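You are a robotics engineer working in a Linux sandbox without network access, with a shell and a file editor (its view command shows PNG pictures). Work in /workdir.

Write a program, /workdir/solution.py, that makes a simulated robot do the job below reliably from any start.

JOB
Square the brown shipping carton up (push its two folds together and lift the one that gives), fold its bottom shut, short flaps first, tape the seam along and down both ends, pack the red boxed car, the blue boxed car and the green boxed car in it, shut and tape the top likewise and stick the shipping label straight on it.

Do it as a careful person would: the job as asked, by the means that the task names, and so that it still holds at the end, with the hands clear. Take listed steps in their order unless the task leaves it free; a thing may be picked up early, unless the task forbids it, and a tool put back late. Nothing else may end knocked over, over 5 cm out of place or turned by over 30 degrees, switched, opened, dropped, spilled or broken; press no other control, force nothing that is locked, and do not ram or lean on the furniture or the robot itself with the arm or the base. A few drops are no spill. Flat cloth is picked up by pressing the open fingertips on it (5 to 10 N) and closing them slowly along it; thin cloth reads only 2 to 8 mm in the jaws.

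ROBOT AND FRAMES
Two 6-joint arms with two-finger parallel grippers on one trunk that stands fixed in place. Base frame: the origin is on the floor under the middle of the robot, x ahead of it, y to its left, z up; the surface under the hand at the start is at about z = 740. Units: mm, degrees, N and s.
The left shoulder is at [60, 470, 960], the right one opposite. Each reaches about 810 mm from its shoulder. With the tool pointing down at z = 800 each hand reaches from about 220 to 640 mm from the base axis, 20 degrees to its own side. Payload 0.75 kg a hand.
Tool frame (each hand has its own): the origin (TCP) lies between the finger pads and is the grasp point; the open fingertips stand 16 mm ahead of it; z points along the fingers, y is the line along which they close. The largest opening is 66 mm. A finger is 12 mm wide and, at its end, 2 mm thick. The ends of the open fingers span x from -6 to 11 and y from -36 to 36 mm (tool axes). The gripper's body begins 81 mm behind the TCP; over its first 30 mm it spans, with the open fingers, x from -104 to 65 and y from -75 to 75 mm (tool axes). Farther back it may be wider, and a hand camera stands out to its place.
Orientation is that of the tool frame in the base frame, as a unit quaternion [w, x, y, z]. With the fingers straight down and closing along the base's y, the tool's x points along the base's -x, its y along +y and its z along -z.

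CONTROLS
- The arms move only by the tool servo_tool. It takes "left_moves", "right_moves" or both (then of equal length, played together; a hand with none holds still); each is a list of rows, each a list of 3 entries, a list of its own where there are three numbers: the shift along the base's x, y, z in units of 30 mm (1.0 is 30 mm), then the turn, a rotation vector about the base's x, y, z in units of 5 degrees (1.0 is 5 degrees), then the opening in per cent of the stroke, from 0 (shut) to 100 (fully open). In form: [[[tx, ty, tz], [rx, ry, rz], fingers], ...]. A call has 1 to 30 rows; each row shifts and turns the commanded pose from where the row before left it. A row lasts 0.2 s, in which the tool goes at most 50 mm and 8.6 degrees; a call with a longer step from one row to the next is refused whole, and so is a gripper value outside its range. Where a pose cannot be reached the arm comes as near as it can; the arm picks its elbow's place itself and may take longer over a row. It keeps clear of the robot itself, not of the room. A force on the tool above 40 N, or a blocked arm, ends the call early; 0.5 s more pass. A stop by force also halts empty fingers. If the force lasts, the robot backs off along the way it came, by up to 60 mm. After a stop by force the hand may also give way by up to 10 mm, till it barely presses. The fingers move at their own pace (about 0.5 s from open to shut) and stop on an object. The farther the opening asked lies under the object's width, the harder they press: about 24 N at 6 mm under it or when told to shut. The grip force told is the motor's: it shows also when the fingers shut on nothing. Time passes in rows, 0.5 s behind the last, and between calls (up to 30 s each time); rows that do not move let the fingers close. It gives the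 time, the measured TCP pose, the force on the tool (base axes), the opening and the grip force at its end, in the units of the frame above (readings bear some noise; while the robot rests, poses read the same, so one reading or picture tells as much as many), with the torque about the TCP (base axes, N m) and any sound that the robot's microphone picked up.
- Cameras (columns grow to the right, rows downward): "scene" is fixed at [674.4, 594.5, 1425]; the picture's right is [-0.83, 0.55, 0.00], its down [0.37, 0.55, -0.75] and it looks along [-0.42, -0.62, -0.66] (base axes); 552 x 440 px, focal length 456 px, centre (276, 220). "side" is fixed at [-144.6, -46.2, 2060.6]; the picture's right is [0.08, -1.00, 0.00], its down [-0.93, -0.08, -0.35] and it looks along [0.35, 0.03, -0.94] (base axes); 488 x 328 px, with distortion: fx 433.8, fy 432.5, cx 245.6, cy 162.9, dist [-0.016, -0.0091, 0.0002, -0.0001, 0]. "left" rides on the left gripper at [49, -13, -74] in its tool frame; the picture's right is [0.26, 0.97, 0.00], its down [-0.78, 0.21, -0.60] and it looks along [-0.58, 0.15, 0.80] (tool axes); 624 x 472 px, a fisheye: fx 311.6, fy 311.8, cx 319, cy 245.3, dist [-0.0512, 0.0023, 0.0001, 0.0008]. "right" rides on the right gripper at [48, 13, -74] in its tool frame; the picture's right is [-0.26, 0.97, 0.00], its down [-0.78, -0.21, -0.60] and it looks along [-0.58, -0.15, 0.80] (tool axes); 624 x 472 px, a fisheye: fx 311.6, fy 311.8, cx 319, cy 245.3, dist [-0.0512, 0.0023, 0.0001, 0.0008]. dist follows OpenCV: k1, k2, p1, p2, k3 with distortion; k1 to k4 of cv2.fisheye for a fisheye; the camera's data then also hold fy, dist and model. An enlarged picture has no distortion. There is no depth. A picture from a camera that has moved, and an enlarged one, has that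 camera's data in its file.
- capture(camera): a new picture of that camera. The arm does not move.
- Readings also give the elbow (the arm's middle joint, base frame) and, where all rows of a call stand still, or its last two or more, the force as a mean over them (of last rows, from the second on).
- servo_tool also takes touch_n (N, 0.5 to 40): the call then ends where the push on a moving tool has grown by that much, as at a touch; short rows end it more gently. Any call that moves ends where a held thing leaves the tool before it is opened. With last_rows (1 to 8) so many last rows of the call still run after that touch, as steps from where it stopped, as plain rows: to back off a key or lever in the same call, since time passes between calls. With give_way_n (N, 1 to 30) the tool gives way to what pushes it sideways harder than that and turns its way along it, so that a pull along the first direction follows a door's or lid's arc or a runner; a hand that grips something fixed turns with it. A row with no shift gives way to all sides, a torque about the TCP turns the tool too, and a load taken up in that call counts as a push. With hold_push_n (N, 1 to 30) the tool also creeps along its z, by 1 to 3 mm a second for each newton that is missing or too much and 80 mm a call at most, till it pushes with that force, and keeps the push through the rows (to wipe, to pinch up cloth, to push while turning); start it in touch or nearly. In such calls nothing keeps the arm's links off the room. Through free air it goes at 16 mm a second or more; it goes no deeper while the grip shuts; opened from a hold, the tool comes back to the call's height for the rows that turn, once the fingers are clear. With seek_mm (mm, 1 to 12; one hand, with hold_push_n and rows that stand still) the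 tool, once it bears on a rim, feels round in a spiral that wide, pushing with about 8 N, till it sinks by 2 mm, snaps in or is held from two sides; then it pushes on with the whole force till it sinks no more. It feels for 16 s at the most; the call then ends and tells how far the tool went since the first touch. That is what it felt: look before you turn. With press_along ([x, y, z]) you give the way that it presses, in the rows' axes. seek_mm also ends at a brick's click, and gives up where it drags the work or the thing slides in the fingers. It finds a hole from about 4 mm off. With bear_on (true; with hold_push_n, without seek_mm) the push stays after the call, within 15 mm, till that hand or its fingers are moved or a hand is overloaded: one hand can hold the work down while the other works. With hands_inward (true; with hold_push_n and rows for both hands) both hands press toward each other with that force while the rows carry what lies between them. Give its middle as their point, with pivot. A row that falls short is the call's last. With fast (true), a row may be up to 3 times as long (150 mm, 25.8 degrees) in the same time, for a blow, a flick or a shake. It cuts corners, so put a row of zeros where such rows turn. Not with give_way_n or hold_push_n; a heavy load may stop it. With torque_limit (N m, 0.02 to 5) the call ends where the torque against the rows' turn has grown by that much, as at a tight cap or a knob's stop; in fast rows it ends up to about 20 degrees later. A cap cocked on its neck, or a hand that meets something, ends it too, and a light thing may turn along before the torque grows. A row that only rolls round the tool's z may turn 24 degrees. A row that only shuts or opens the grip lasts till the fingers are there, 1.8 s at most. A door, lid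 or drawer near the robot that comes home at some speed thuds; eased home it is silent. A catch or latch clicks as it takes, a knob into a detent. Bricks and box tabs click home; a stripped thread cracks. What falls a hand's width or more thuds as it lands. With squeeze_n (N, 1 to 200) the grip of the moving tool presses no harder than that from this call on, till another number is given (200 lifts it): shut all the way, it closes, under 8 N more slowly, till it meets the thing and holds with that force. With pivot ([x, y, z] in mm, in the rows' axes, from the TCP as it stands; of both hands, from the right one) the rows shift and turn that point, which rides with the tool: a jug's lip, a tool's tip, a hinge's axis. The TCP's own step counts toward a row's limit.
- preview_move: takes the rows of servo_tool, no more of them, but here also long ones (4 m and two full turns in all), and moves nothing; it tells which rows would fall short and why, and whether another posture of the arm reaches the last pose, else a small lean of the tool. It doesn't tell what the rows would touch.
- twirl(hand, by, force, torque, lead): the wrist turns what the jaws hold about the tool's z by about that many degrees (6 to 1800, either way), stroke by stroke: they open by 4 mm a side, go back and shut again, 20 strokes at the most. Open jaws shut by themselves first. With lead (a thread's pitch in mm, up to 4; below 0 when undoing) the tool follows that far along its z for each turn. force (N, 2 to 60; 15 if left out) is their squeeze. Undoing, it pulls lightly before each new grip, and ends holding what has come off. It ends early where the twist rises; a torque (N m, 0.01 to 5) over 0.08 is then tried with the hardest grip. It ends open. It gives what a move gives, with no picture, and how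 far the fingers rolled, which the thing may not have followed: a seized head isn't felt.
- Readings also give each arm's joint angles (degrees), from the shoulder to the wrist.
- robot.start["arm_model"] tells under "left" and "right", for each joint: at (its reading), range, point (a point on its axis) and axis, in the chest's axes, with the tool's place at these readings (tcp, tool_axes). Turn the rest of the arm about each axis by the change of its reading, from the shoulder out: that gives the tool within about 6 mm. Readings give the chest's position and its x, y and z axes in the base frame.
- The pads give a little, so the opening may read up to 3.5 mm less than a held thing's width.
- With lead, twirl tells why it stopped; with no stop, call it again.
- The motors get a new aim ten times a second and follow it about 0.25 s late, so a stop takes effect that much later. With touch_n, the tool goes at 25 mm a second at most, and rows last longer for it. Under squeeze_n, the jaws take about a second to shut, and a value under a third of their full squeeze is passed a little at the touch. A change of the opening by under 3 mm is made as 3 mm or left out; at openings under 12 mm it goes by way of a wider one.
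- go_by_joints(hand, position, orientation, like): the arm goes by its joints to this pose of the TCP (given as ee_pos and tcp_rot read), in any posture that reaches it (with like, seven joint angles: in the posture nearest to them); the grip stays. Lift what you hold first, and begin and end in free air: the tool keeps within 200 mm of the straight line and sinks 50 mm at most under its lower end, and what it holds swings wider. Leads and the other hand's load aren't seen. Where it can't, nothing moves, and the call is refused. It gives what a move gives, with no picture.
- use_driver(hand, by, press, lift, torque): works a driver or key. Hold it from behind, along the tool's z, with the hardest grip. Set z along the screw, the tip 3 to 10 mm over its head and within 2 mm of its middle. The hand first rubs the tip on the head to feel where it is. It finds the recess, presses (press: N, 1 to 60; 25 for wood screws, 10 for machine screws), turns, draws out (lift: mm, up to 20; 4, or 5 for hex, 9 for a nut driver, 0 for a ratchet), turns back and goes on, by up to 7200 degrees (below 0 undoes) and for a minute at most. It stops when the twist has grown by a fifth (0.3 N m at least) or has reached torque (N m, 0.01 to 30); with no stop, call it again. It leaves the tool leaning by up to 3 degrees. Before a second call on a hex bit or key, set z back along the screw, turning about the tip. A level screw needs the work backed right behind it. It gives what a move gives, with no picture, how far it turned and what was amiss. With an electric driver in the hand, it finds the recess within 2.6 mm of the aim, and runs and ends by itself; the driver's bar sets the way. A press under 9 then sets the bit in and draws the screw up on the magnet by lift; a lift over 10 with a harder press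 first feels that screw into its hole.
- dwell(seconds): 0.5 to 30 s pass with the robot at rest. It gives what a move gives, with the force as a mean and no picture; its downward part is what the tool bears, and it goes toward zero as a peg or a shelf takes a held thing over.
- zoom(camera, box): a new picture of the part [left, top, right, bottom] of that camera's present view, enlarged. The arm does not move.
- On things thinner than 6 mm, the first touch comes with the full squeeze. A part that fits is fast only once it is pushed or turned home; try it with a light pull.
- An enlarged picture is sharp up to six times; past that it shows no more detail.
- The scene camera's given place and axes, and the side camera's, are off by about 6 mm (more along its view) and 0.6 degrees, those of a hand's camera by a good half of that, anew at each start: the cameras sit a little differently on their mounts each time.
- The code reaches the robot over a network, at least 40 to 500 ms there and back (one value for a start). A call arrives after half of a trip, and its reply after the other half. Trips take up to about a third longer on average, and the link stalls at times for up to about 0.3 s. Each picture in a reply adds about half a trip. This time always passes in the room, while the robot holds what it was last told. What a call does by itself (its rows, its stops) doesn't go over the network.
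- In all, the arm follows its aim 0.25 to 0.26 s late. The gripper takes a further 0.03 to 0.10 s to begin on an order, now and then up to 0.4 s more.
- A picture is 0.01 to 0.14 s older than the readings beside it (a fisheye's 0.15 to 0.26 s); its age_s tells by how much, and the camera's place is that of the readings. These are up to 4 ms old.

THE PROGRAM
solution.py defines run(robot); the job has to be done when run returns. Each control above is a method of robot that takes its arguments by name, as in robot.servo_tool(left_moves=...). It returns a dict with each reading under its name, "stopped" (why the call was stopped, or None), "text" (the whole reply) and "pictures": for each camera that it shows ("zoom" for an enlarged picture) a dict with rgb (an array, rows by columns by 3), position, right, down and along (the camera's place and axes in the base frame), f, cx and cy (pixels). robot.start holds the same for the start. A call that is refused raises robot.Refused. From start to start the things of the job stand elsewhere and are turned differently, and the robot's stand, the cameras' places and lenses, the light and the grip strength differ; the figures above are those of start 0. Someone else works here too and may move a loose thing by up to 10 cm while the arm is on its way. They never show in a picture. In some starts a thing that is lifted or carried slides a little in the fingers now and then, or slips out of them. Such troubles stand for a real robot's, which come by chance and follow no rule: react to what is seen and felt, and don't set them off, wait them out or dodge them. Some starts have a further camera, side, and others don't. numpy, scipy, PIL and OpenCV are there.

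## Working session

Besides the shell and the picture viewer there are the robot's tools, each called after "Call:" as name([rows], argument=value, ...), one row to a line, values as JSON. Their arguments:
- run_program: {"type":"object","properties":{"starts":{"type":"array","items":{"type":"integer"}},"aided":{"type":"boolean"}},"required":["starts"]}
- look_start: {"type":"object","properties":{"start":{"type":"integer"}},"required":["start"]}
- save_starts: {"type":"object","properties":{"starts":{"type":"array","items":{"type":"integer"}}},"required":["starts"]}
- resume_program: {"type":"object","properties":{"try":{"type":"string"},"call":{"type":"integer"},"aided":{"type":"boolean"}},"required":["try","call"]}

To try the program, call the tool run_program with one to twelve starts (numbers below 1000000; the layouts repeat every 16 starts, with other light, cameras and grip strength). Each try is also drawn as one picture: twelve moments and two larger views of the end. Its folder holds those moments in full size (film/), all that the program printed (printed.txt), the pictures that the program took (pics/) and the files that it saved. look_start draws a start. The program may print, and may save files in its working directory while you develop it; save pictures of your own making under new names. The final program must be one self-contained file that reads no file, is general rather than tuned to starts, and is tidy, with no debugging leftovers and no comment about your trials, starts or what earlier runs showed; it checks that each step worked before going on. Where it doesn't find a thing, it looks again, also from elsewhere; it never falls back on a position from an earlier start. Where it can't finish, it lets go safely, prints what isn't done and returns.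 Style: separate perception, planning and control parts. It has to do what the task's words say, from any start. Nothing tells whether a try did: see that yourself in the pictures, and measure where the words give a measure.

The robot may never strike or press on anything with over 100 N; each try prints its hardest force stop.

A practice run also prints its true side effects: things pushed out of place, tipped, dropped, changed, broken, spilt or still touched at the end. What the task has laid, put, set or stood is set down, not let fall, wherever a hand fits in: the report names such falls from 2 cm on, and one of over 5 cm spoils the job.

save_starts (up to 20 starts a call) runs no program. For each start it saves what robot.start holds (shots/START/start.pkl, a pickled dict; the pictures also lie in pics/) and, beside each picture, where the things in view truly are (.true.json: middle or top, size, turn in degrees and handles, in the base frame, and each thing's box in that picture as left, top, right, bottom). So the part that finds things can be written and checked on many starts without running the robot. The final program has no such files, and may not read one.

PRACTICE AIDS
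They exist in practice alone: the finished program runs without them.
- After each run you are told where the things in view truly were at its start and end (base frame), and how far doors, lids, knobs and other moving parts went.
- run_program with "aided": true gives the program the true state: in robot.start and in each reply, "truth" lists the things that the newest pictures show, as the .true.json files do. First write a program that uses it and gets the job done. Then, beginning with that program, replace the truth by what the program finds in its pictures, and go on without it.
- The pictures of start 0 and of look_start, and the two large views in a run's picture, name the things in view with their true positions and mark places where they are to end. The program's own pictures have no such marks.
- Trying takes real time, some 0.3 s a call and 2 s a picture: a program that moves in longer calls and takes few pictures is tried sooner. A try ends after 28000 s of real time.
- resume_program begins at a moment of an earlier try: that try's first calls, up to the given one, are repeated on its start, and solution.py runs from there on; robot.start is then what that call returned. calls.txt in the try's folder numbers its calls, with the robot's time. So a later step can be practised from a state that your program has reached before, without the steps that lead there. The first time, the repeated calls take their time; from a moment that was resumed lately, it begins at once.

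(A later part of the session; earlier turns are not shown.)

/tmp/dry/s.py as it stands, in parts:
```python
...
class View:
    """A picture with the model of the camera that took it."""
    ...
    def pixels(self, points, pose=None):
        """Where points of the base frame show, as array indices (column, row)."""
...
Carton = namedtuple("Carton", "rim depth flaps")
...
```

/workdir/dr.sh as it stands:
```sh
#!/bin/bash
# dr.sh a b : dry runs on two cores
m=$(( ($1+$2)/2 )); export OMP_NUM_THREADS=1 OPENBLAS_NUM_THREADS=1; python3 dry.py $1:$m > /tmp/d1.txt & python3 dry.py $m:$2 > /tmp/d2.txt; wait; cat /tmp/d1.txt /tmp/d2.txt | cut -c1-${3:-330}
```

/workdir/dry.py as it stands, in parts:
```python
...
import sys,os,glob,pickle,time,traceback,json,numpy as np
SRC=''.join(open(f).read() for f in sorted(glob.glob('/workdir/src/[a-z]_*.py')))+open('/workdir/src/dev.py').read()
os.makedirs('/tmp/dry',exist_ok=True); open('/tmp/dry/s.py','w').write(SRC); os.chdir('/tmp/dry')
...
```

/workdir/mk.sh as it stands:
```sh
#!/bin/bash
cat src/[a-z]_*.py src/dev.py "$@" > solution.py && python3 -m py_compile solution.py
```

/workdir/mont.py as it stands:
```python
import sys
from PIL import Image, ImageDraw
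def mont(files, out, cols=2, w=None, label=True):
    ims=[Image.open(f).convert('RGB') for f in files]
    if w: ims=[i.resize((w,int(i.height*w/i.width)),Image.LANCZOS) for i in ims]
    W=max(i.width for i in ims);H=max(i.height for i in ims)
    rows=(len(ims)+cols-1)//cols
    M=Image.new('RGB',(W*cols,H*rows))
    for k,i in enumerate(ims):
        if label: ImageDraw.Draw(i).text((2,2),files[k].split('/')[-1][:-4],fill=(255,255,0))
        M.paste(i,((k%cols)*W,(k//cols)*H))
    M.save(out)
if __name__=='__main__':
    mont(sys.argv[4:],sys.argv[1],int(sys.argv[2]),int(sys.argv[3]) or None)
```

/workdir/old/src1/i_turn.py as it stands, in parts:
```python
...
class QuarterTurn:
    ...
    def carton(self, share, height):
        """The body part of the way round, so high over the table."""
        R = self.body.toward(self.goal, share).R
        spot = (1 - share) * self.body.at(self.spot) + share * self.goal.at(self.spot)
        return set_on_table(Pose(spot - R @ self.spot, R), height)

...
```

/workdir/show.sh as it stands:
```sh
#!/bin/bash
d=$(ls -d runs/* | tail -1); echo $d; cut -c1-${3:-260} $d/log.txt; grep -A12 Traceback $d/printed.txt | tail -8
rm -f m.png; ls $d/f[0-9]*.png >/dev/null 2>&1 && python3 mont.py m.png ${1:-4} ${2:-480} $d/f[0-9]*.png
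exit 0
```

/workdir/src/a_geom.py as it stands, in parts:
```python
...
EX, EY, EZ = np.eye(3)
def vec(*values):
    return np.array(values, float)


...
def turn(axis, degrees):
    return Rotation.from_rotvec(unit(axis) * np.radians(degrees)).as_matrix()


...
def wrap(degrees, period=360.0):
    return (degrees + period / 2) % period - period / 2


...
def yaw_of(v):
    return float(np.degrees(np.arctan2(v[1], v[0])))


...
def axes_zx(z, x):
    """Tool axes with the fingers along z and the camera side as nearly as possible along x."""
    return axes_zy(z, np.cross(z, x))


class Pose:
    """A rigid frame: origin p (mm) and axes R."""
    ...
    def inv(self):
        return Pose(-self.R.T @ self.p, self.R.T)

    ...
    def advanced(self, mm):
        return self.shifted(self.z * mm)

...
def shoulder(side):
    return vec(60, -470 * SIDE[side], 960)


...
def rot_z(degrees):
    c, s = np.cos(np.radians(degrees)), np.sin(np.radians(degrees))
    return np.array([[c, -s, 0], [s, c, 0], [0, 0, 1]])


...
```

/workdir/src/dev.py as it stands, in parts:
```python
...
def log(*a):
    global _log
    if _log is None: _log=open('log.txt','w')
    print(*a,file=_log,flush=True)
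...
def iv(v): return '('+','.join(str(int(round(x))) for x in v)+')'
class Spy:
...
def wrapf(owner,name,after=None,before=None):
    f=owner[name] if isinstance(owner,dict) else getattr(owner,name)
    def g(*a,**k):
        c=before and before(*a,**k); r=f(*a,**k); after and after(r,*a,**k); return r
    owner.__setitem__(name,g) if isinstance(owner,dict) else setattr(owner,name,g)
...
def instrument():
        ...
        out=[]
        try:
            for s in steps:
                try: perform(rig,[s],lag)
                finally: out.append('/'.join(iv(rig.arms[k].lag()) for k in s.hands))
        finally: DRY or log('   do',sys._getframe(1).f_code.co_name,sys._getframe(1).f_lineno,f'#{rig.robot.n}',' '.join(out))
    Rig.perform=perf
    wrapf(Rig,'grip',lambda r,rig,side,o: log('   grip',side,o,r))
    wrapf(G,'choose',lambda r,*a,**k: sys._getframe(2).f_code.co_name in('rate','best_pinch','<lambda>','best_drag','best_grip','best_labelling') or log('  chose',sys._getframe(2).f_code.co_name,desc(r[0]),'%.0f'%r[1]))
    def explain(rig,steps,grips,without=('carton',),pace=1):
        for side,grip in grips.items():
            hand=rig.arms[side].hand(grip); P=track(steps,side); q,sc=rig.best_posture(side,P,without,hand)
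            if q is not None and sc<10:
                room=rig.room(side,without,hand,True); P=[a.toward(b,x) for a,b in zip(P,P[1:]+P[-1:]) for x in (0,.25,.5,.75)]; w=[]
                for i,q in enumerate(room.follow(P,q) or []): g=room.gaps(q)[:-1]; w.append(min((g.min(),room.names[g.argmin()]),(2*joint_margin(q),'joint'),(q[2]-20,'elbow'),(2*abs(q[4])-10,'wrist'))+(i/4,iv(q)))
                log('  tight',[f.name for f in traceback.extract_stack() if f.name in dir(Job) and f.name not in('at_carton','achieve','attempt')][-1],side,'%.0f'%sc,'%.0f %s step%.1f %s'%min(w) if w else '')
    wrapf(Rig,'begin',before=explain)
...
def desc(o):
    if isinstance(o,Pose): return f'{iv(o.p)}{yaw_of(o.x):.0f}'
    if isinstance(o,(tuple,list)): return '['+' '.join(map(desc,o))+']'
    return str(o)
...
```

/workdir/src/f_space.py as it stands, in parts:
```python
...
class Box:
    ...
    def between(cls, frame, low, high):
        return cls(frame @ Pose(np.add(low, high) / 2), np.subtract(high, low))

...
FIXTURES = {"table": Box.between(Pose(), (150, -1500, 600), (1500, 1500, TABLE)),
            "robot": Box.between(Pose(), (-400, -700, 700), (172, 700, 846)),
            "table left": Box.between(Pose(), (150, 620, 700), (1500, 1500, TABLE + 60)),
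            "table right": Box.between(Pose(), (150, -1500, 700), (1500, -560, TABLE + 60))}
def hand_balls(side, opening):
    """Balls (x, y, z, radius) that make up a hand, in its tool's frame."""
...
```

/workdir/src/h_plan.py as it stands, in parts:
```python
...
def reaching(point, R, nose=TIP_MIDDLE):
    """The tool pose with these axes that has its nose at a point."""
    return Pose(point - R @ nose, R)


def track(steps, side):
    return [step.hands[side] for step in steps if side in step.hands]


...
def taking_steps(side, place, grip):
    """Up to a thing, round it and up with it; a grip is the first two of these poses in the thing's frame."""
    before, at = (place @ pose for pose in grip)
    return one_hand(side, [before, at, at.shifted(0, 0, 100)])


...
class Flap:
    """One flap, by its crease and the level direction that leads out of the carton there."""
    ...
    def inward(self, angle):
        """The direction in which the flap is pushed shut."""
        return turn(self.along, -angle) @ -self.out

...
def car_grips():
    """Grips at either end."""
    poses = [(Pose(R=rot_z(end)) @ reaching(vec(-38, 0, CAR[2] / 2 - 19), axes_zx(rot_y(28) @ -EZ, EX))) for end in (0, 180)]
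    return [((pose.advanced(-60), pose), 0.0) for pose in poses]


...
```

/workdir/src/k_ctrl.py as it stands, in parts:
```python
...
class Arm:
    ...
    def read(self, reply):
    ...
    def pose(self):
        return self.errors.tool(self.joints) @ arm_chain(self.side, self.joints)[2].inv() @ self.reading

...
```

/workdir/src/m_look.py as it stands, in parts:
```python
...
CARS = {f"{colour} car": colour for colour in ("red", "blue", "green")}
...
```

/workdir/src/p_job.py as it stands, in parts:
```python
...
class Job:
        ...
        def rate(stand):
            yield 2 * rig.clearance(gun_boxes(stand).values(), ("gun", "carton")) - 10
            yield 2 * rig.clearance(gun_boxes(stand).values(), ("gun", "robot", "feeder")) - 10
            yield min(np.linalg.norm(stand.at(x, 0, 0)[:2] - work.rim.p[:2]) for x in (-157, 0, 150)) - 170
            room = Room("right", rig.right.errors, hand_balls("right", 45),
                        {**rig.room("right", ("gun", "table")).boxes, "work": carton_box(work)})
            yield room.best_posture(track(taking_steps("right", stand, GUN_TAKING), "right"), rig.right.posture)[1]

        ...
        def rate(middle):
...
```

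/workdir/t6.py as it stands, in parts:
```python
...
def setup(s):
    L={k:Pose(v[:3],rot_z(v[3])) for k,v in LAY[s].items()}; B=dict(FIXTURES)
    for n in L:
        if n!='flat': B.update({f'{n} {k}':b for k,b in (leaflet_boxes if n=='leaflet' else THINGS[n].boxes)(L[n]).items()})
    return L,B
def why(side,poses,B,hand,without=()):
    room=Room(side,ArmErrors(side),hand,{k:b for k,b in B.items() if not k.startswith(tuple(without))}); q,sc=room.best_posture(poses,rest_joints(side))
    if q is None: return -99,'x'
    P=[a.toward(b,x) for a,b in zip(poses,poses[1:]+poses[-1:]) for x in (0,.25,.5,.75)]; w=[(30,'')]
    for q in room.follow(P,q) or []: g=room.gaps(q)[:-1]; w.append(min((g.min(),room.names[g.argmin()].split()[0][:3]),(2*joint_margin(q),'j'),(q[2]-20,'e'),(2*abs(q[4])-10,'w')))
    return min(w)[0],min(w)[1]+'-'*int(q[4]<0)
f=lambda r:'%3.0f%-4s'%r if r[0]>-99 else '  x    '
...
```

View /workdir/runs/081_start1/film.png

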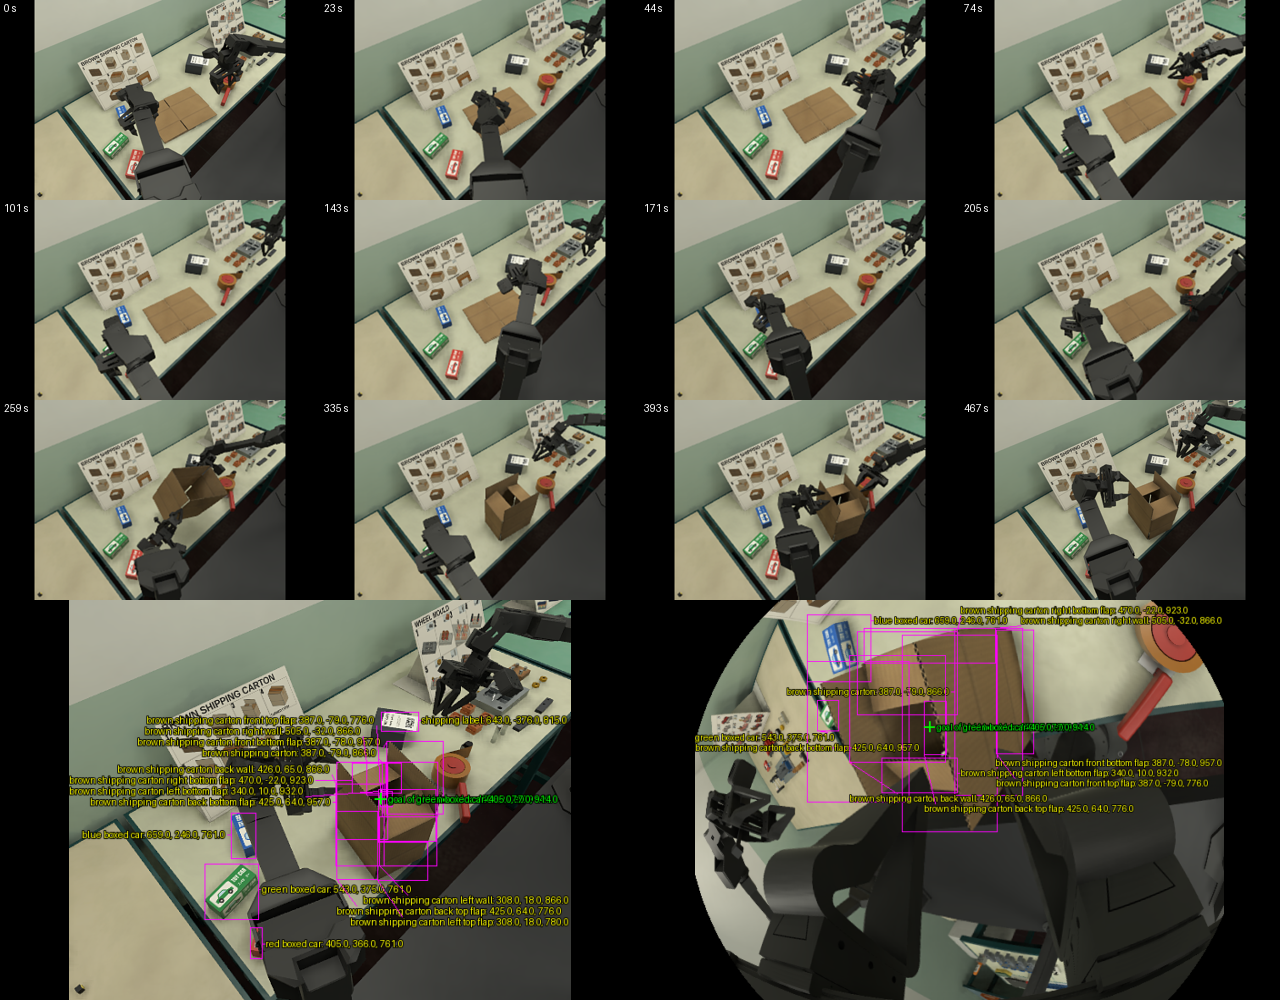

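```bash
cd /workdir; ls exp; grep -n "134" exp/*.py old/*.py | cut -c1-260 | head -20
```

```text
c1.py
e1.py
e10.py
e11.py
e12.py
e13.py
e14.py
e15.py
e16.py
e17.py
e18.py
e19.py
e2.py
e20.py
e21.py
e22.py
e23.py
e24.py
e25.py
e26.py
e27.py
e28.py
e29.py
e3.py
e30.py
e31.py
e32.py
e33.py
e34.py
e35.py
e36.py
e37.py
e38.py
e39.py
e4.py
e40.py
e41.py
e42.py
e43.py
e44.py
e45.py
e46.py
e47.py
e48.py
e49.py
e5.py
e50.py
e51.py
e52.py
e53.py
e54.py
e6.py
e7.py
e8.py
e9.py
fo.py
p1.py
sq.py
exp/e10.py:9:    tight(rig,'left',L(-134,0)); tight(rig,'left',L(-80,30))
exp/e10.py:10:    rig.go('left',L(-134,25),rest=1); rig.settle('left'); st(rig,'above',s,['left'])
exp/e10.py:11:    s=rig.move({'left':L(-134,0)},speed=40)
exp/e10.py:15:    s=rig.move({'left':L(-134,z0+5)},pushes={'left':0*EZ},speed=20,rest=1); rig.settle('left',within=0.7); st(rig,'ready',s,['left'])
exp/e27.py:10:    s=hold(110,134,90,-90,3,30); rep(rig,C,'down',s); mark(rig,'down')
exp/e27.py:12:        s=hold(th,134,90,-90,f,30); rep(rig,C,f'th{th} f{f}',s)
exp/e28.py:6:    for th,z,f in ((105,190,3.2),(118,180,3.2),(124,170,3.0),(110,150,2),(100,134,1),(90,132,0),(40,134,0)):
exp/e36.py:5:    s=strokes(rig,F,[(92,42,28,5),(112,40,29,6),(134,38,29,8)],speed=40,rest=1); rp(rig,rim,'over',s)
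exp/e48.py:19:    for st_ in ((0,55,80,0),(8,55,76,5),(20,55,66,5),(40,55,48,5),(65,53,30,5),(92,42,28,5),(112,40,29,6),(134,38,29,8)):
exp/e50.py:31:    for st_ in ((0,55,80,0),(8,55,76,5),(20,55,66,5),(40,55,48,5),(65,53,30,5),(92,42,28,5),(112,40,29,6),(134,38,29,8)):
```

```bash
cd /workdir; cat exp/e48.py exp/fo.py; grep -l "e48\|134" runs/0[5-7]*/solution.py | head -0; for d in $(grep -l "134,38,29,8" runs/*/solution.py); do echo $d; grep -E "^(st|\(|over|1[13])" $(dirname $d)/log.txt | cut -c1-220 | head -12; done 2>/dev/null | tail -50
```

```text
def run(robot):
    rig=mkrig(robot,'070_start1',498); rim=rig.kw['rim']; L,R=rig.left,rig.right; P=L.aim; k=2; c=P@car_grip(Pose()).inv()
    rig.move(grips={'left':40},rest=3); rig.things.pop('green boxed car'); held=P.inv()@c; L.burden=Box(held,CAR).balls(); L.load=(0.1,held.p)
    rig.move({'left':P.shifted(0,0,80)},speed=80,rest=1); tcar(rig,'green')
    path=[car_grip(berth(rim,k,h)) for h in (190,100,20,0)]
    q,sc=rig.best_posture('left',path,('table',),56); rig.go('left',q,rest=2); rig.settle('left')
    s=rig.move({'left':path[1]},speed=100,rest=2); rig.settle('left'); tcar(rig,'green')
    s=rig.move({'left':path[2]},speed=60,rest=2); rig.settle('left'); rp(rig,rim,'low',s,False)
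    s=rig.move({'left':path[3]},pushes={'left':-2*EZ},speed=30,rest=2); rp(rig,rim,'down',s,False)
    L.load=None; L.burden=L.burden[:0]; s=rig.move(grips={'left':58},pushes={'left':0*EZ},rest=2)
    s=rig.move({'left':[L.aim.advanced(-25),car_grip(berth(rim,k,120))]},speed=80,rest=1); rp(rig,rim,'out',s); [tcar(rig,n) for n in ('red','blue','green')]
    for n in list(rig.things):
        if n.startswith('carton '): 'leaflet' in n or rig.things.pop(n)
    rig.things['carton']=standing_box(rim); rig.go('left',rest_joints('left')); film(rig,rim.p,170,('scene','side')); mark(rig,'packed')
    rim=pinch_turn(rig,rim,Pose((410,10,rim.p[2]),rot_z(-100)),-20); mark(rig,'across',rim=rim)
    F={'left':Flap(rim,-rim.x,False),'right':Flap(rim,rim.x,False)}
    for k in SIDES: tight(rig,k,F[k].hand(-15,55,80)); rig.go(k,F[k].hand(-15,55,80),grip=50,rest=2)
    rig.settle(*SIDES)
    for st_ in ((0,55,80,0),(8,55,76,5),(20,55,66,5),(40,55,48,5),(65,53,30,5),(92,42,28,5),(112,40,29,6),(134,38,29,8)):
        s=strokes(rig,F,[st_],speed=40,rest=1)
        if s or st_[0]>100: rp(rig,rim,f'short{st_}',s)
    rig.note(rig.robot.dwell(seconds=10)); rp(rig,rim,'dwelt',s)
    s=strokes(rig,F,[(100,40,29,3),(50,42,29,0)],speed=60); rig.move({k:a.aim.advanced(-70) for k,a in rig.arms.items()},rest=1); rp(rig,rim,'free',s)
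    rig.go('left',rest_joints('left')); film(rig,rim.p,170,('scene','side'))
    if not DRY: r=see_rim(rig); rim=r if r.x@rim.x>0 else r@Pose(R=rot_z(180))
    rim=pinch_turn(rig,rim,Pose((390,-25,rim.p[2]),rot_z(-28)),-20); mark(rig,'station',rim=rim)
    near,far=Flap(rim,-rim.y,True),Flap(rim,rim.y,True)
    tight(rig,'right',near.hand(-38,60,80,True,20)); rig.go('right',near.hand(-38,60,80,True,20),grip=0,rest=2)
    tight(rig,'left',far.hand(-38,60,80)); rig.go('left',far.hand(-38,60,80),grip=50,rest=2); rig.settle(*SIDES); mark(rig,'sym',rim=rim)
    def go(al,r,lam,f,**k):
        s=rig.move({'left':far.hand(al,r,lam),'right':near.hand(al,r,lam,True,20)},pushes={'left':f*far.inward(al),'right':f*near.inward(al)},**k); rp(rig,rim,f'sym{al} {f}',s); return s
    for st_ in ((-20,60,80,0),(-10,60,80,5),(8,60,78,5),(17,60,72,7),(21,60,70,11),(24,60,70,14)): go(*st_,speed=20,rest=1)
    for k in range(4):
        rig.note(rig.robot.dwell(seconds=6)); rp(rig,rim,'dwell')
    film(rig,rim.p,170,('scene','left')); mark(rig,'jam')
def see_rim(rig):
    B=tbox(rig); x=B.x if B.x@heading(-65)>0 else -B.x
    rim=Pose(vec(B.p[0],B.p[1],RIM_ON_BOTTOM if rig.kw.get('upright') else RIM_ON_FLAPS),rot_z(yaw_of(x))); log('rim',rim.p,round(yaw_of(x),1)); rig.things['carton']=standing_box(rim); return rim
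def sounds(rig): return [l for l in rig.reply['text'].split('\n') if l and not l.startswith(('left_','right_','clock','chest','left joints allow','right joints allow','stopped'))] or ''
def rp(rig,rim,tag,s=None,ang=True):
    log(tag,'#%d'%rig.robot.n,'e',[(rim.R.T@(a.pose.at(a.nose)-a.aim.at(a.nose))).round().astype(int).tolist() for a in rig.arms.values()],'F',[(rim.R.T@a.felt()).round().astype(int).tolist() for a in rig.arms.values()],'ft',[int(np.linalg.norm(a.force)) for a in rig.arms.values()],'gap',int(rig.room('left',('carton',)).gaps(rig.left.posture)[-1]),s or '',sounds(rig)); ang and angles(rig)
def strokes(rig,flaps,steps,camera_out=(),**k):
    """steps: angle, radius, lean, force"""
    for al,r,lam,f in steps:
        s=rig.move({h:fl.hand(al,r,lam,h in camera_out) for h,fl in flaps.items()},pushes={h:f*fl.inward(al) for h,fl in flaps.items()},**k)
        if s: return s
def true_gun(rig):
    for c in ('side','right','scene'):
        rig.robot.capture(camera=c); t=rig.robot.fresh.get('red tape gun')
        if t: break
    t=rig.robot.truth['red tape gun']; c,h=vec(*t['centre']),vec(*t['handles'][0]); R=rot_z(t['yaw']); return Pose((c+h)/2-R@vec(-47,8.5,29),R)
def take_gun(rig):
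    G=true_gun(rig); log('G',G.p,yaw_of(G.x)); P=tip_pose(G.at(-34,0,13),axes_zx(turn(G.y,-35)@-EZ,G.x)); a=rig.right; a.nose=FINGERTIP
    rig.go('right',P.advanced(-70),grip=45,without=('red tape',),rest=2); rig.settle('right')
    rig.move({'right':P},speed=60,rest=1); rig.settle('right'); rig.move(grips={'right':0},rest=3); a.load=(0.25,(a.pose.inv()@G).at(10,10,25))
    rig.move({'right':P.shifted(0,0,110)},speed=60,rest=2); rig.things.pop('red tape gun',None); rig.kw['G']=G
    if 'dry' in sys.argv[0]:
        H=Pose(*pickle.load(open('/workdir/H.pkl','rb'))); a.burden=gun_balls(H); a.nose=H.at(ROLLER); return H
    return true_hold(rig)
def gun_pose(rim,H,u,z,phi,v=0): return gun_at(rim.at(u,v,z),-rim.x,phi)@H.inv()
def tape_truth(rig):
    for c in ('side','scene'):
        rig.robot.capture(camera=c)
        for k,t in rig.robot.fresh.items():
            if 'tape' in k and 'gun' not in k: log('   TAPE',t)
def peek(rig,side,eye,at,name,h=110,without=()):
    best=None; a=rig.arms[side]; room=rig.room(side,without)
    for roll in range(0,360,15):
        p=camera_at(side,eye,at,turn(at-eye,roll)@np.cross(at-eye,vec(.3,.2,1)))
        for q in a.errors.solutions(p):
            if joint_margin(q)>5 and abs(q[4])>15 and q[2]>24 and room.gaps(q).min()>15:
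                c=np.abs(q-a.posture).sum()
                if best is None or c<best[0]: best=(c,q)
    if best is None: log('plan: no view',name); return
    rig.go(side,best[1],rest=2,without=without)
    if 'dry' in sys.argv[0]: return
    c=rig.fixed['scene'].c*0+vec(319,245); zoomh(rig,side,name,(c[0]-h,c[1]-h,c[0]+h,c[1]+h))
def spy(rig,side,at,normal,name,radius=60,without=()):
    best=None; a=rig.arms[side]; room=rig.room(side,without); rng=np.random.default_rng(0)
    for k in range(2500):
        d=unit(rng.normal(size=3)); c=d@unit(normal)
        if c<.15: continue
        dist=rng.uniform(120,330); eye=at+d*dist; p=camera_at(side,eye,at,rng.normal(size=3)); p=p.turned(p.y,-15,about=eye); sc=c**.7/dist**.7
        if best and sc<best[0]: continue
        for q in a.errors.solutions(p):
            if joint_margin(q)>5 and abs(q[4])>15 and q[2]>24 and room.gaps(q).min()>18 and q[4]*a.posture[4]>0: best=(sc,q,dist,c)
    if best is None: log('plan: no view',name); return
    log('plan',name,best[2:]); rig.go(side,best[1],rest=2,without=without)
    if 'dry' in sys.argv[0]: return
    v=rig.look(side); c=v.pixels(at); h=311*radius/best[2]; zoomh(rig,side,name,(c[0]-h,c[1]-h,c[0]+h,c[1]+h))
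def why(rig,side,poses,without=('carton',),opening=50):
    room=rig.room(side,without,opening,alone=True); n=room.names+['arm']; e=rig.arms[side].errors
    for q in e.solutions(poses[0]) or [None]:
        if q is None: log('plan',side,'out of reach'); return
        Q=[]
        for p in poses:
            q=e.joints(p,q)
            if q is None: break
            Q.append(q)
        Q=np.array(Q); g=np.min([room.gaps(q) for q in Q],0)
        log('plan',side,len(Q),'/',len(poses),' '.join(f'{a:.0f}..{b:.0f}' for a,b in zip(Q.min(0),Q.max(0))),' '.join(f'{n[k]}:{g[k]:.0f}' for k in np.argsort(g)[:2]))
def tcar(rig,name):
    for c in ('side','scene','left'):
        rig.robot.capture(camera=c); t=rig.robot.fresh.get(name+' boxed car')
        if t: break
    t=rig.robot.truth[name+' boxed car']; log('   ',name,t['centre'],t['yaw'],t.get('tilt')); return Pose(t['centre'],rot_z(t['yaw']))
DRY='dry' in sys.argv[0]
def pinch_turn(rig,rim,goal,angle=0):
    near=Flap(rim,-rim.y,True); up=turn(near.along,-angle)@EZ; best=(None,-99)
    for lean in (0,12,24):
        for cam in (1,-1):
            grip=reaching(near.crease+up*48,axes_zx(turn(near.inward(angle),lean)@-up,cam*rim.x)); rel=rim.inv()@grip
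            path=[rim.toward(goal,k)@rel for k in np.linspace(0,1,8)]
            q,sc=rig.best_posture('right',[grip.advanced(-45)]+path+[path[-1].advanced(-45)],('carton',),45)
            if sc>best[1]: best=(q,sc,grip,path,lean,cam)
    q,sc,grip,path,lean,cam=best; log('plan turn',q,sc,lean,cam)
    rig.go('right',q,grip=45,rest=2); rig.settle('right')
    s=rig.move({'right':grip},speed=80,rest=1); s=rig.move(grips={'right':0},rest=3); rp(rig,rim,'pinch',s)
    s=rig.move({'right':path[1:]},speed=60,spin=20,rest=2); rp(rig,goal,'turned',s); rig.settle('right')
    rig.move(grips={'right':40},rest=2); rig.move({'right':rig.right.aim.advanced(-45)}); rp(rig,goal,'let go',s)
    if DRY: rig.things['carton']=standing_box(goal); return goal
    r=see_rim(rig); return r if r.x@goal.x>0 else r@Pose(R=rot_z(180))
def tlab(rig):
    for c in ('side','scene','right'):
        rig.robot.capture(camera=c); t=rig.robot.fresh.get('shipping label')
        if t: break
    t=rig.robot.truth['shipping label']; log('   label',t['centre'],t['size'],t['yaw'],t.get('tilt'),t.get('foot_top_z'),'in hand',rig.right.pose.local(t['centre'])); return Pose(t['centre'],rot_z(t['yaw']))
runs/053_start1/solution.py
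over #138 e [[5, 0, 5], [0, 5, 7]] F [[-7, 1, 0], [16, -5, 3]] gap 129 
runs/071_start1/solution.py
runs/074_start1/solution.py
over #402 e [[-1, 1, -2], [-1, 0, 0]] F [[-1, 2, 3], [1, 0, 0]] ft [12, 1] gap 327  
over #420 e [[1, 0, 0], [-2, 0, 0]] F [[-1, 3, 2], [2, 0, 0]] ft [4, 0] gap 345  
over #443 e [[-1, 0, -1], [-2, -1, 0]] F [[0, 1, -2], [1, 0, 0]] ft [9, 0] gap 331  
```

```bash
cd /workdir; cat > exp/z1.py <<'E'
def zoomat(robot,cam,p,half,name):
    v=View(robot.capture(camera=cam)['pictures'][cam]); c=v.pixels(vec(*p)); h=half*v.f[0]/np.linalg.norm(vec(*p)-v.pose.p)
    b=[int(max(0,c[0]-h)),int(max(0,c[1]-h)),int(min(v.size[0],c[0]+h)),int(min(v.size[1],c[1]+h))]
    Image.fromarray(robot.zoom(camera=cam,box=b)['pictures']['zoom']['rgb']).save(name+'.png')
E
cat > /tmp/e.py <<'E'
def run(robot):
    zoomat(robot,'scene',(410,60,960),150,'f1'); zoomat(robot,'side',(410,20,960),200,'f2')
    for k,c in enumerate(('left','right')): Image.fromarray(robot.capture(camera=c)['pictures'][c]['rgb']).save(f'f{k+3}.png')
E
./mk.sh exp/z1.py /tmp/e.py
```

```text
(no output)
```

Call:
resume_program(try="081_start1", call=148)

```text
start 1: the program ran to its end; ended at 308 s after 6 calls; force stops 0; side effects: ship carton left bottom is still touched; ship carton right bottom is still touched; ship carton front bottom is still touched; picture: runs/082_start1/film.png
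truly, at the start (base frame, mm): brown shipping carton middle [495.0, 66.0, 742.0], turned -103.0 degrees; red boxed car middle [405.0, 366.0, 761.0], turned -53.0 degrees; brown shipping carton inside top [449.0, 76.0, 816.0], turned -103.0 degrees; blue boxed car middle [659.0, 246.0, 761.0], turned -18.0 degrees; green boxed car middle [543.0, 375.0, 761.0], turned -80.0 degrees; shipping label middle [643.0, -376.0, 815.0], turned -59.0 degrees; brown shipping carton left bottom flap middle [417.0, 112.0, 748.0], turned to 0.0 degrees (shut 90.0, open 0.0); brown shipping carton back bottom flap middle [375.0, -56.0, 751.0], turned to 0.0 degrees (shut 90.0, open 0.0); brown shipping carton front bottom flap middle [407.0, 86.0, 742.0], turned to 0.0 degrees (shut 90.0, open 0.0); brown shipping carton left wall middle [501.0, 93.0, 748.0], turned to 2.0 degrees (shut 90.0, open 0.0); brown shipping carton back wall middle [463.0, -75.0, 751.0], turned to 178.0 degrees (shut 90.0, open 0.0); brown shipping carton left top flap middle [585.0, 74.0, 748.0], turned to 0.0 degrees (shut 90.0, open 0.0); brown shipping carton front top flap middle [583.0, 46.0, 742.0], turned to 0.0 degrees (shut 90.0, open 0.0); brown shipping carton back top flap middle [551.0, -95.0, 751.0], turned to 0.0 degrees (shut 90.0, open 0.0)
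truly, at the end (base frame, mm): brown shipping carton middle [329.0, 25.0, 866.0], turned -100.0 degrees; red boxed car middle [405.0, 366.0, 761.0], turned -53.0 degrees; brown shipping carton inside top [402.0, 12.0, 913.0], turned -100.0 degrees; blue boxed car middle [659.0, 246.0, 761.0], turned -18.0 degrees; green boxed car middle [543.0, 375.0, 761.0], turned -80.0 degrees; shipping label middle [643.0, -376.0, 815.0], turned -59.0 degrees; brown shipping carton left bottom flap middle [413.0, 75.0, 906.0], turned to 104.3 degrees (shut 90.0, open 0.0); brown shipping carton right bottom flap middle [389.0, -63.0, 891.0], turned to 131.8 degrees (shut 90.0, open 0.0); brown shipping carton right wall middle [384.0, -90.0, 866.0], turned to 88.3 degrees (shut 90.0, open 0.0); brown shipping carton left wall middle [420.0, 110.0, 866.0], turned to 88.3 degrees (shut 90.0, open 0.0); brown shipping carton front bottom flap middle [329.0, 25.0, 956.0], turned to -0.2 degrees (shut 90.0, open 0.0); brown shipping carton back bottom flap middle [475.0, -5.0, 957.0], turned to -0.4 degrees (shut 90.0, open 0.0); brown shipping carton back wall middle [475.0, -5.0, 867.0], turned to 91.7 degrees (shut 90.0, open 0.0); brown shipping carton right top flap middle [384.0, -90.0, 780.0], turned to -0.0 degrees (shut 90.0, open 0.0); brown shipping carton left top flap middle [420.0, 110.0, 780.0], turned to 0.0 degrees (shut 90.0, open 0.0); brown shipping carton back top flap middle [476.0, -5.0, 776.0], turned to -1.7 degrees (shut 90.0, open 0.0)
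truly, parts that move: brown shipping carton left bottom flap turns from 90 (shut) to 0 (open) degrees: 0 at the start, 0 to 104.3 on the way, 104.3 at the end; brown shipping carton back bottom flap turns from 90 (shut) to 0 (open) degrees: 0 at the start, -0.4 to 0 on the way, -0.4 at the end; brown shipping carton front bottom flap turns from 90 (shut) to 0 (open) degrees: 0 at the start, -0.2 to 0.1 on the way, -0.2 at the end; brown shipping carton left wall turns from 90 (shut) to 0 (open) degrees: 2 at the start, 2 to 135 on the way, 88.3 at the end; brown shipping carton back wall turns from 90 (shut) to 0 (open) degrees: 178 at the start, 45 to 178 on the way, 91.7 at the end; brown shipping carton left top flap turns from 90 (shut) to 0 (open) degrees: 0 at the start, 0 to 0 on the way, 0 at the end; brown shipping carton front top flap turns from 90 (shut) to 0 (open) degrees: 0 at the start, 0 to 3.1 on the way, 3.1 at the end; brown shipping carton back top flap turns from 90 (shut) to 0 (open) degrees: 0 at the start, -1.7 to 0.1 on the way, -1.7 at the end
```

```bash
cd /workdir; ./show.sh 2 640
```

```text
runs/082_start1cut: runs/082_start1/log.txt: No such file or directory
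```

View /workdir/m.png

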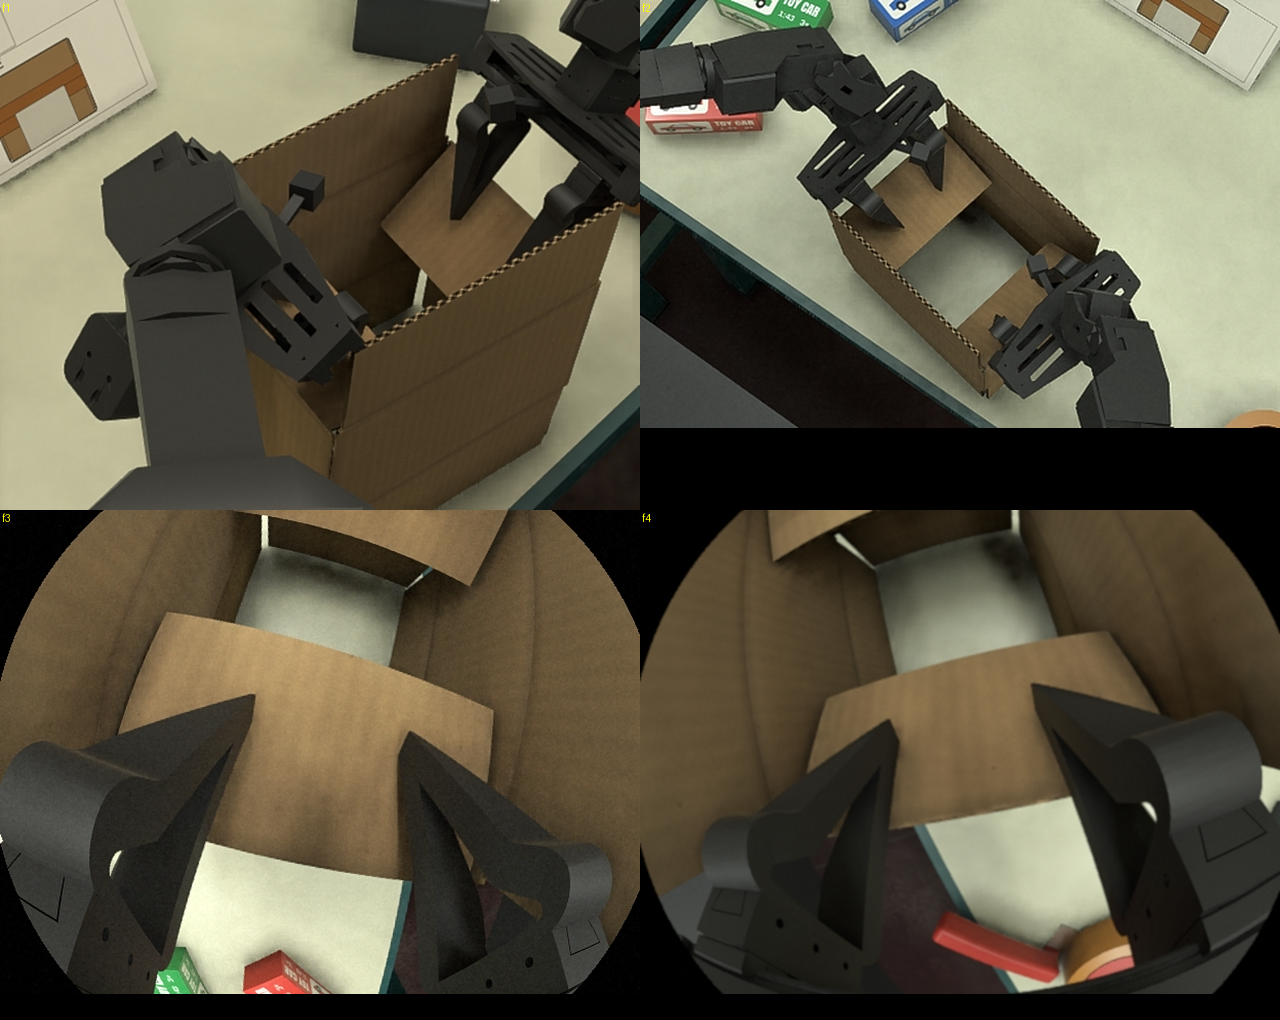

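```bash
cd /workdir; cat > t8.py <<'E'
from t6 import *
L,B=setup(1); B=dict(FIXTURES)
def sl(carton,goal,lean,camera,off):
    flap, angle = Flap(carton.rim, 3), carton.flaps[3]
    up = turn(flap.along, -angle) @ EZ
    grip = reaching(flap.crease + up * 48+off*carton.rim.x, axes_zx(turn(flap.inward(angle), lean) @ -up, camera * carton.rim.x))
    path = [rim @ carton.rim.inv() @ grip for rim in between(carton.rim, goal, 5)]
    return [grip.advanced(-50)] + path + [path[-1].advanced(-50)]
for (a,b,h,fl) in [((405,10,-102),(345,-35,-24),180,0),((430,10,-114),(345,-35,-24),180,0),((430,40,-90),(345,-35,-24),180,0),((405,15,-8),(405,10,-102),108,-20),((405,-15,6),(405,10,-102),108,-20),((385,-15,-8),(405,10,-102),108,-20),((405,10,-102),(360,-35,-24),108,-20)]:
    A,G=(Pose((p[0],p[1],740+h),rot_z(p[2])) for p in (a,b)); C=Carton(A,h,vec(0,fl,0,fl)); print(a,b,h)
    for off in (-50,0,50):
        print('   ',off,' | '.join(''.join(f(why('right',sl(C,G,lean,cam,off),B,hand_balls('right',45))) for lean in (-24,-12,0,12,24,36)) for cam in (1,-1)))
E
python3 t8.py
```

```text
(405, 10, -102) (345, -35, -24) 180
    -50   x      x      x      x     30     30     |   x      x      x      x     29j    30    
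    0   x      x      x     24e    30     30     |   x      x      x     27j    30     30    
    50   x      x     19e    30     30     28j    |   x      x     23e    30     30     28j   
(430, 10, -114) (345, -35, -24) 180
    -50   x      x      x      x     13e    30     |   x      x      x      x      x     11j   
    0   x      x      x      x     30     30     |   x      x      x      x      8j    15j   
    50   x      x      x     30     30     28j    |   x      x      x      6j    11j    20j   
(430, 40, -90) (345, -35, -24) 180
    -50   x      x      x      x     10e    30     |   x      x      x      x     15e    30    
    0   x      x      x      x     30     30     |   x      x      x      3e    30     30    
    50   x      x      x     30     30     28j    |   x      x      x     30     30     28j   
(405, 15, -8) (405, 10, -102) 108
    -50   x      x      x     30     30     30     |   x      x      x      x      x      x    
    0   x      x     27e    30     30     23w    |   x      x      x      x      x      x    
    50   x     24e    30     30     25e     x     |   x      x      x      x      x      x    
(405, -15, 6) (405, 10, -102) 108
    -50   x      x      x     30     30     30e    |   x      x      x      x      x      x    
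    0   x      x     27e    30     28e     x     |   x      x      x      x      x      x    
    50   x     24e    30     28e     x      x     |   x      x      x      x      x      x    
(385, -15, -8) (405, 10, -102) 108
    -50   x      x      x     30     30     30     |   x      x      x      x      x      x    
    0   x      x     27e    30     30     22w    |   x      x      x      x      x      x    
    50   x     24e    30     30     30      x     |   x      x      x      x      x      x    
(405, 10, -102) (360, -35, -24) 108
    -50   x      x      x     30     30     29w    |   x      x      x      x      x      x    
    0   x      x     27e    30     30     21w    |   x      x      x      x      x      x    
    50   x     24e    30     30     30      x     |   x      8j-    x      x      x      x    
```

```bash
cd /workdir; python3 - <<'E'
import re
s=open('src/dev.py').read()
old=s[s.index("    wrapf(G,'choose'"):s.index("    def explain(")]
new='''    def chosen(r,options,rate,*a,**k):
        if any(f.name=='choose' for f in traceback.extract_stack()) or G.get('INNER'): return
        who=sys._getframe(2).f_code.co_name
        if who in('best_pinch','best_drag','best_grip','best_labelling') and r[1]>8: return
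        log('  chose',who,desc(r[0]),'%.0f'%r[1])
        if r[1]<5:
            G['INNER']=1
            for o in ([r[0]] if r[0] is not None else [])+[o for o,c in sorted(options,key=lambda p:p[1])[:3]]:
                v=[]
                for x in rate(o):
                    v.append('%.0f'%x)
                    if x<-99: break
                log('  rated',who,desc(o),' '.join(v))
            G['INNER']=0
    wrapf(G,'choose',chosen)
'''
s=s.replace(old,new)
s=s.replace("""if l and not l.startswith(('left_',""","""if l and not l.startswith(('stops so far','left_',""")
open('src/dev.py','w').write(s)
E
./dr.sh 0 8 300
```

```text
0 662s cpu43 (295,-335,740)-70:10 [(-47,0,85)0:(-47,0,25)0]:-19 (410,10,749)-75:-2 (410,10,749)-75:-1 (430,10,920)-102:2 (430,10,920)-102:20 (345,-35,920)-24:19 (345,-35,920)-24:20 [(405,15,740)-8:-1]:17 [(5,0,72)180:(33,0,19)180]:-13 None:-inf 
   rated best_grip [(-47,0,85)0 (-47,0,25)0] -19 
   tight reach_for right -19 -18 robot step0.8 (58,23,132,-29,56,-21) 
   tight put_gun_down right -2 -1 carton step1.0 (64,40,114,-37,73,-19) 
   rated place_flat_carton (410,10,749)-75 -2 8 -2 19 
   rated place_flat_carton (332,-34,749)-61 -inf 
   rated place_flat_carton (320,-20,749)-75 -25 -10 -1 20 
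   rated place_flat_carton (320,-50,749)-75 -25 1 -16 20 
   rated place_flat_carton (410,10,749)-75 8 -1 
   rated place_flat_carton (410,10,749)-75 5 8 -1 18 
   rated place_flat_carton (380,10,749)-75 12 -0 -1 18 
   rated open_flat_carton (430,10,920)-102 31 29 29 24 2 
   rated open_flat_carton (405,10,920)-102 54 29 29 15 -2 
   rated open_flat_carton (380,10,920)-102 76 29 29 -4 -2 
   tight open_flat_carton left 8 10 blue car box step6.0 (38,28,121,37,20,110) 
   tight open_flat_carton right 2 2 feeder body step20.2 (18,58,68,86,95,163) 
   WARN open_flat_carton right feeder body 1 
   tight put_gun_down right 2 2 feeder label step0.5 (64,34,115,-37,77,-22) 
   rated best_grip [(5,0,72)180 (33,0,19)180] -13 
   rated best_grip [(-5,0,72)0 (-33,0,19)0] -13 
   tight reach_for left -13 -12 robot step1.0 (62,24,123,-18,58,160) 
   rated best_place (405,15,848)172 -inf 
   rated best_place (405,10,848)-102 28 29 8 -inf 
   rated best_place (380,10,848)-102 42 29 24 -inf 
   TROUBLE 251 there is no room for it @ <module>:60 one:53 fold_short_flaps:2113 station_carton:2097 
   GAVE UP Trouble('there is no room for it')
1 141s cpu14 (365,-335,740)-50:20 (479,-5,749)-103:15 (430,10,920)-114:20 (430,10,920)-114:20 None:-inf 
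   rated best_place (430,10,920)66 -inf 
   rated best_place (360,-35,920)-24 74 14 28 29 28 -inf 
   rated best_place (345,-35,920)-24 59 23 28 29 28 -inf 
   TROUBLE 64 there is no room for it @ <module>:60 one:53 fold_long_flaps:2142 station_carton:2097 
   GAVE UP Trouble('there is no room for it')
2 673s cpu29 (365,-335,740)-50:20 (410,70,749)-95:20 (410,70,749)-95:19 (405,10,920)-102:19 (405,10,920)-102:20 (345,-35,920)-24:20 [(405,-15,740)-8:-1]:18 
   TROUBLE 236 it is out of reach @ pack:2261 attempt:1880 pack_car:2284 at_carton:1923 begin:1571 
   GAVE UP Trouble('it is out of reach')
3 603s cpu30 (380,-399,740)-74:20 (320,-20,749)-95:12 (320,-20,749)-95:13 (430,10,920)-102:20 (430,10,920)-102:20 (345,-35,920)-24:19 (345,-35,920)-24:20 [(405,-15,740)-8:-1]:18 None:-inf 
   rated best_grip [(-5,0,72)0 (-33,0,19)0] -inf 
   rated best_grip [(5,0,72)180 (33,0,19)180] -inf 
   TROUBLE 222 the blue car is out of reach @ one:53 pack:2261 attempt:1880 pack_car:2266 reach_for:1946 
   GAVE UP Trouble('the blue car is out of reach')
4 637s cpu36 (400,-335,740)-50:20 (377,34,749)-105:9 (405,40,920)-102:20 (405,40,920)-102:20 (345,-35,920)-24:20 [(405,-15,740)6:-1]:20 None:-inf 
   rated best_place (405,-15,848)-174 -inf 
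   rated best_place (405,10,848)-102 91 29 24 -inf 
   rated best_place (380,10,848)-102 87 29 23 -inf 
   TROUBLE 242 there is no room for it @ <module>:60 one:53 fold_short_flaps:2113 station_carton:2097 
   GAVE UP Trouble('there is no room for it')
5 648s cpu33 (376,-446,740)-80:20 (440,-80,749)-115:14 (405,10,920)-102:20 (405,10,920)-102:20 (345,-35,920)-24:20 [(405,-45,740)-8:-1]:18 
   TROUBLE 228 it is out of reach @ pack:2261 attempt:1880 pack_car:2284 at_carton:1923 begin:1571 
   GAVE UP Trouble('it is out of reach')
6 653s cpu34 (365,-335,740)-50:20 (364,57,749)-71:-2 (405,-60,920)-102:20 (405,-60,920)-102:20 (345,-35,920)-24:20 [(405,-15,740)-8:-1]:18 
   rated place_flat_carton (364,57,749)-71 12 -2 
   rated place_flat_carton (350,70,749)-75 17 16 3 20 
   rated place_flat_carton (380,70,749)-75 25 16 3 20 
   TROUBLE 226 it is out of reach @ pack:2261 attempt:1880 pack_car:2284 at_carton:1923 begin:1571 
   GAVE UP Trouble('it is out of reach')
7 115s cpu15 (299,-399,740)-68:11 (487,-20,749)-98:16 (430,10,920)-114:20 (430,10,920)-114:20 None:-inf 
   rated best_place (430,10,920)66 -inf 
   rated best_place (360,-35,920)-24 35 14 28 29 28 -inf 
   rated best_place (345,-35,920)-24 24 23 28 29 28 -inf 
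   TROUBLE 55 there is no room for it @ <module>:60 one:53 fold_long_flaps:2142 station_carton:2097 
   GAVE UP Trouble('there is no room for it')
```

```bash
cd /workdir; cat > t9.py <<'E'
from t6 import *
for s in range(16):
    L,B=setup(s); o=f'{s:2d} '
    for n in CARS:
        c=L[n]; d=c.p-shoulder('left'); o+=f'| {iv(c.p[:2])}{yaw_of(c.x):4.0f} r{np.hypot(*d[:2]):.0f} a{wrap(yaw_of(c.x)-yaw_of(d),180):3.0f} '
        for g,_ in car_grips(): o+=f(why('left',track(taking_steps('left',c,g),'left'),B,hand_balls('left',66),(n,'table')))
    print(o)
print()
for s in range(16):
    L,B=setup(s); print(s,' '.join(f'{k}:{desc(v)}' for k,v in L.items() if k not in CARS))
E
python3 t9.py
```

```text
 0 | (226,232)  85 r290 a-40 -12rob -12rob | (338,291) -85 r331 a-52  28red  30red | (529,259)  63 r514 a 87  30     30    
 1 | (405,366) -53 r360 a-36  30     30    | (659,246) -18 r640 a  3   x     16j   | (543,375) -80 r492 a-69  30     30    
 2 | (266,432)  66 r209 a 76  23rob  16rob | (566,397)  73 r511 a 81  13gre  30    | (435,401) 145 r381 a-25  19w    21j   
 3 | (436,219) -98 r452 a-64  29gre  30    | (334,365) 173 r293 a 14   x      x    | (546,235) -79 r540 a-53   8e    30    
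 4 | (308,383) -74 r263 a-55  17blu   7blu | (395,399) -92 r342 a-80  18red   8red | (531,328) -60 r492 a-43  30     30    
 5 | (303,210) 111 r356 a-22  15w    17j   | (410,213) -78 r434 a-42  25red  22red | (550,184) -19 r567 a 11   x     30    
 6 | (327,379)  77 r282 a-84  29blu  20blu | (433,349) -83 r392 a-65  28red  25gre | (528,276)  80 r507 a-77  19blu  16blu 
 7 | (245,134)-101 r384 a-40  -5rob  -0rob | (378,247) -83 r388 a-48  30     30    | (567,296)  70 r536 a 89  30     30    
 8 | (311,351) -67 r278 a-42  30     29blu | (420,283)  87 r406 a-66  27red  12red | (566,316)  82 r529 a-81  30     30    
 9 | (347,313) -91 r327 a-62  30     30    | (464,335)  89 r426 a-73  27gre  30    | (599,337)-129 r555 a 65  30      7e   
10 | (361,307) 109 r342 a-43  28blu  30    | (472,301) -92 r445 a-70  30     21red | (662,250)-142 r641 a 58   x      x    
11 | (325,276) -79 r328 a-43  30     30    | (458,332) 110 r421 a-51  30     30    | (686,193)-168 r685 a 36   x      x    
12 | (241,247) -84 r287 a-33  -6rob  -8rob | (469,177)  89 r503 a-55  30     30    | (442,316) 145 r412 a-13  10w     8j   
13 | (278,318) 112 r266 a-33  25blu  22j   | (385,369) -90 r340 a-73  30     30    | (575,412)  74 r518 a 80  30     30    
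14 | (266,329) -86 r250 a-52  18rob  16rob | (458,335) -95 r420 a-76  30     30    | (548,107) -98 r608 a-61   x     14j   
15 | (367,376)-109 r321 a 88  18blu  27blu | (466,371) -89 r418 a-75  15red  24red | (628,326) -43 r586 a-29   x     30    

0 flat:(297,29,740)-61 feeder:(430,-291,815)-77 gun:(253,-374,740)-78 leaflet:(578,-110,740)-84
1 flat:(495,66,740)-103 feeder:(643,-376,815)-59 gun:(387,-354,740)-70 leaflet:(778,86,740)-91
2 flat:(384,182,740)-58 feeder:(587,-175,815)-87 gun:(323,-215,740)-68 leaflet:(666,180,740)-94
3 flat:(438,21,740)-105 feeder:(598,-407,815)-60 gun:(380,-399,740)-74 leaflet:(665,73,740)-78
4 flat:(396,104,740)-105 feeder:(584,-281,815)-66 gun:(388,-319,740)-72 leaflet:(671,35,740)-84
5 flat:(408,-8,740)-106 feeder:(558,-328,815)-95 gun:(376,-446,740)-80 leaflet:(727,28,740)-91
6 flat:(340,126,740)-71 feeder:(568,-198,815)-95 gun:(369,-267,740)-76 leaflet:(625,117,740)-80
7 flat:(497,52,740)-98 feeder:(592,-358,815)-96 gun:(299,-399,740)-68 leaflet:(646,-27,740)-88
8 flat:(378,77,740)-94 feeder:(557,-245,815)-60 gun:(338,-340,740)-70 leaflet:(760,0,740)-90
9 flat:(379,103,740)-64 feeder:(571,-284,815)-86 gun:(386,-304,740)-81 leaflet:(760,0,740)-90
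10 flat:(382,57,740)-90 feeder:(531,-282,815)-99 gun:(350,-330,740)-72 leaflet:(760,0,740)-90
11 flat:(458,53,740)-96 feeder:(596,-418,815)-126 gun:(350,-330,740)-72 leaflet:(760,0,740)-90
12 flat:(374,-5,740)-97 feeder:(527,-355,815)-97 gun:(292,-388,740)-66 leaflet:(578,12,740)-92
13 flat:(459,152,740)-115 feeder:(502,-176,815)-66 gun:(350,-330,740)-72 leaflet:(760,0,740)-90
14 flat:(361,111,740)-101 feeder:(497,-310,815)-62 gun:(293,-317,740)-73 leaflet:(664,91,740)-88
15 flat:(457,145,740)-103 feeder:(639,-302,815)-127 gun:(463,-299,740)-84 leaflet:(760,0,740)-90
```

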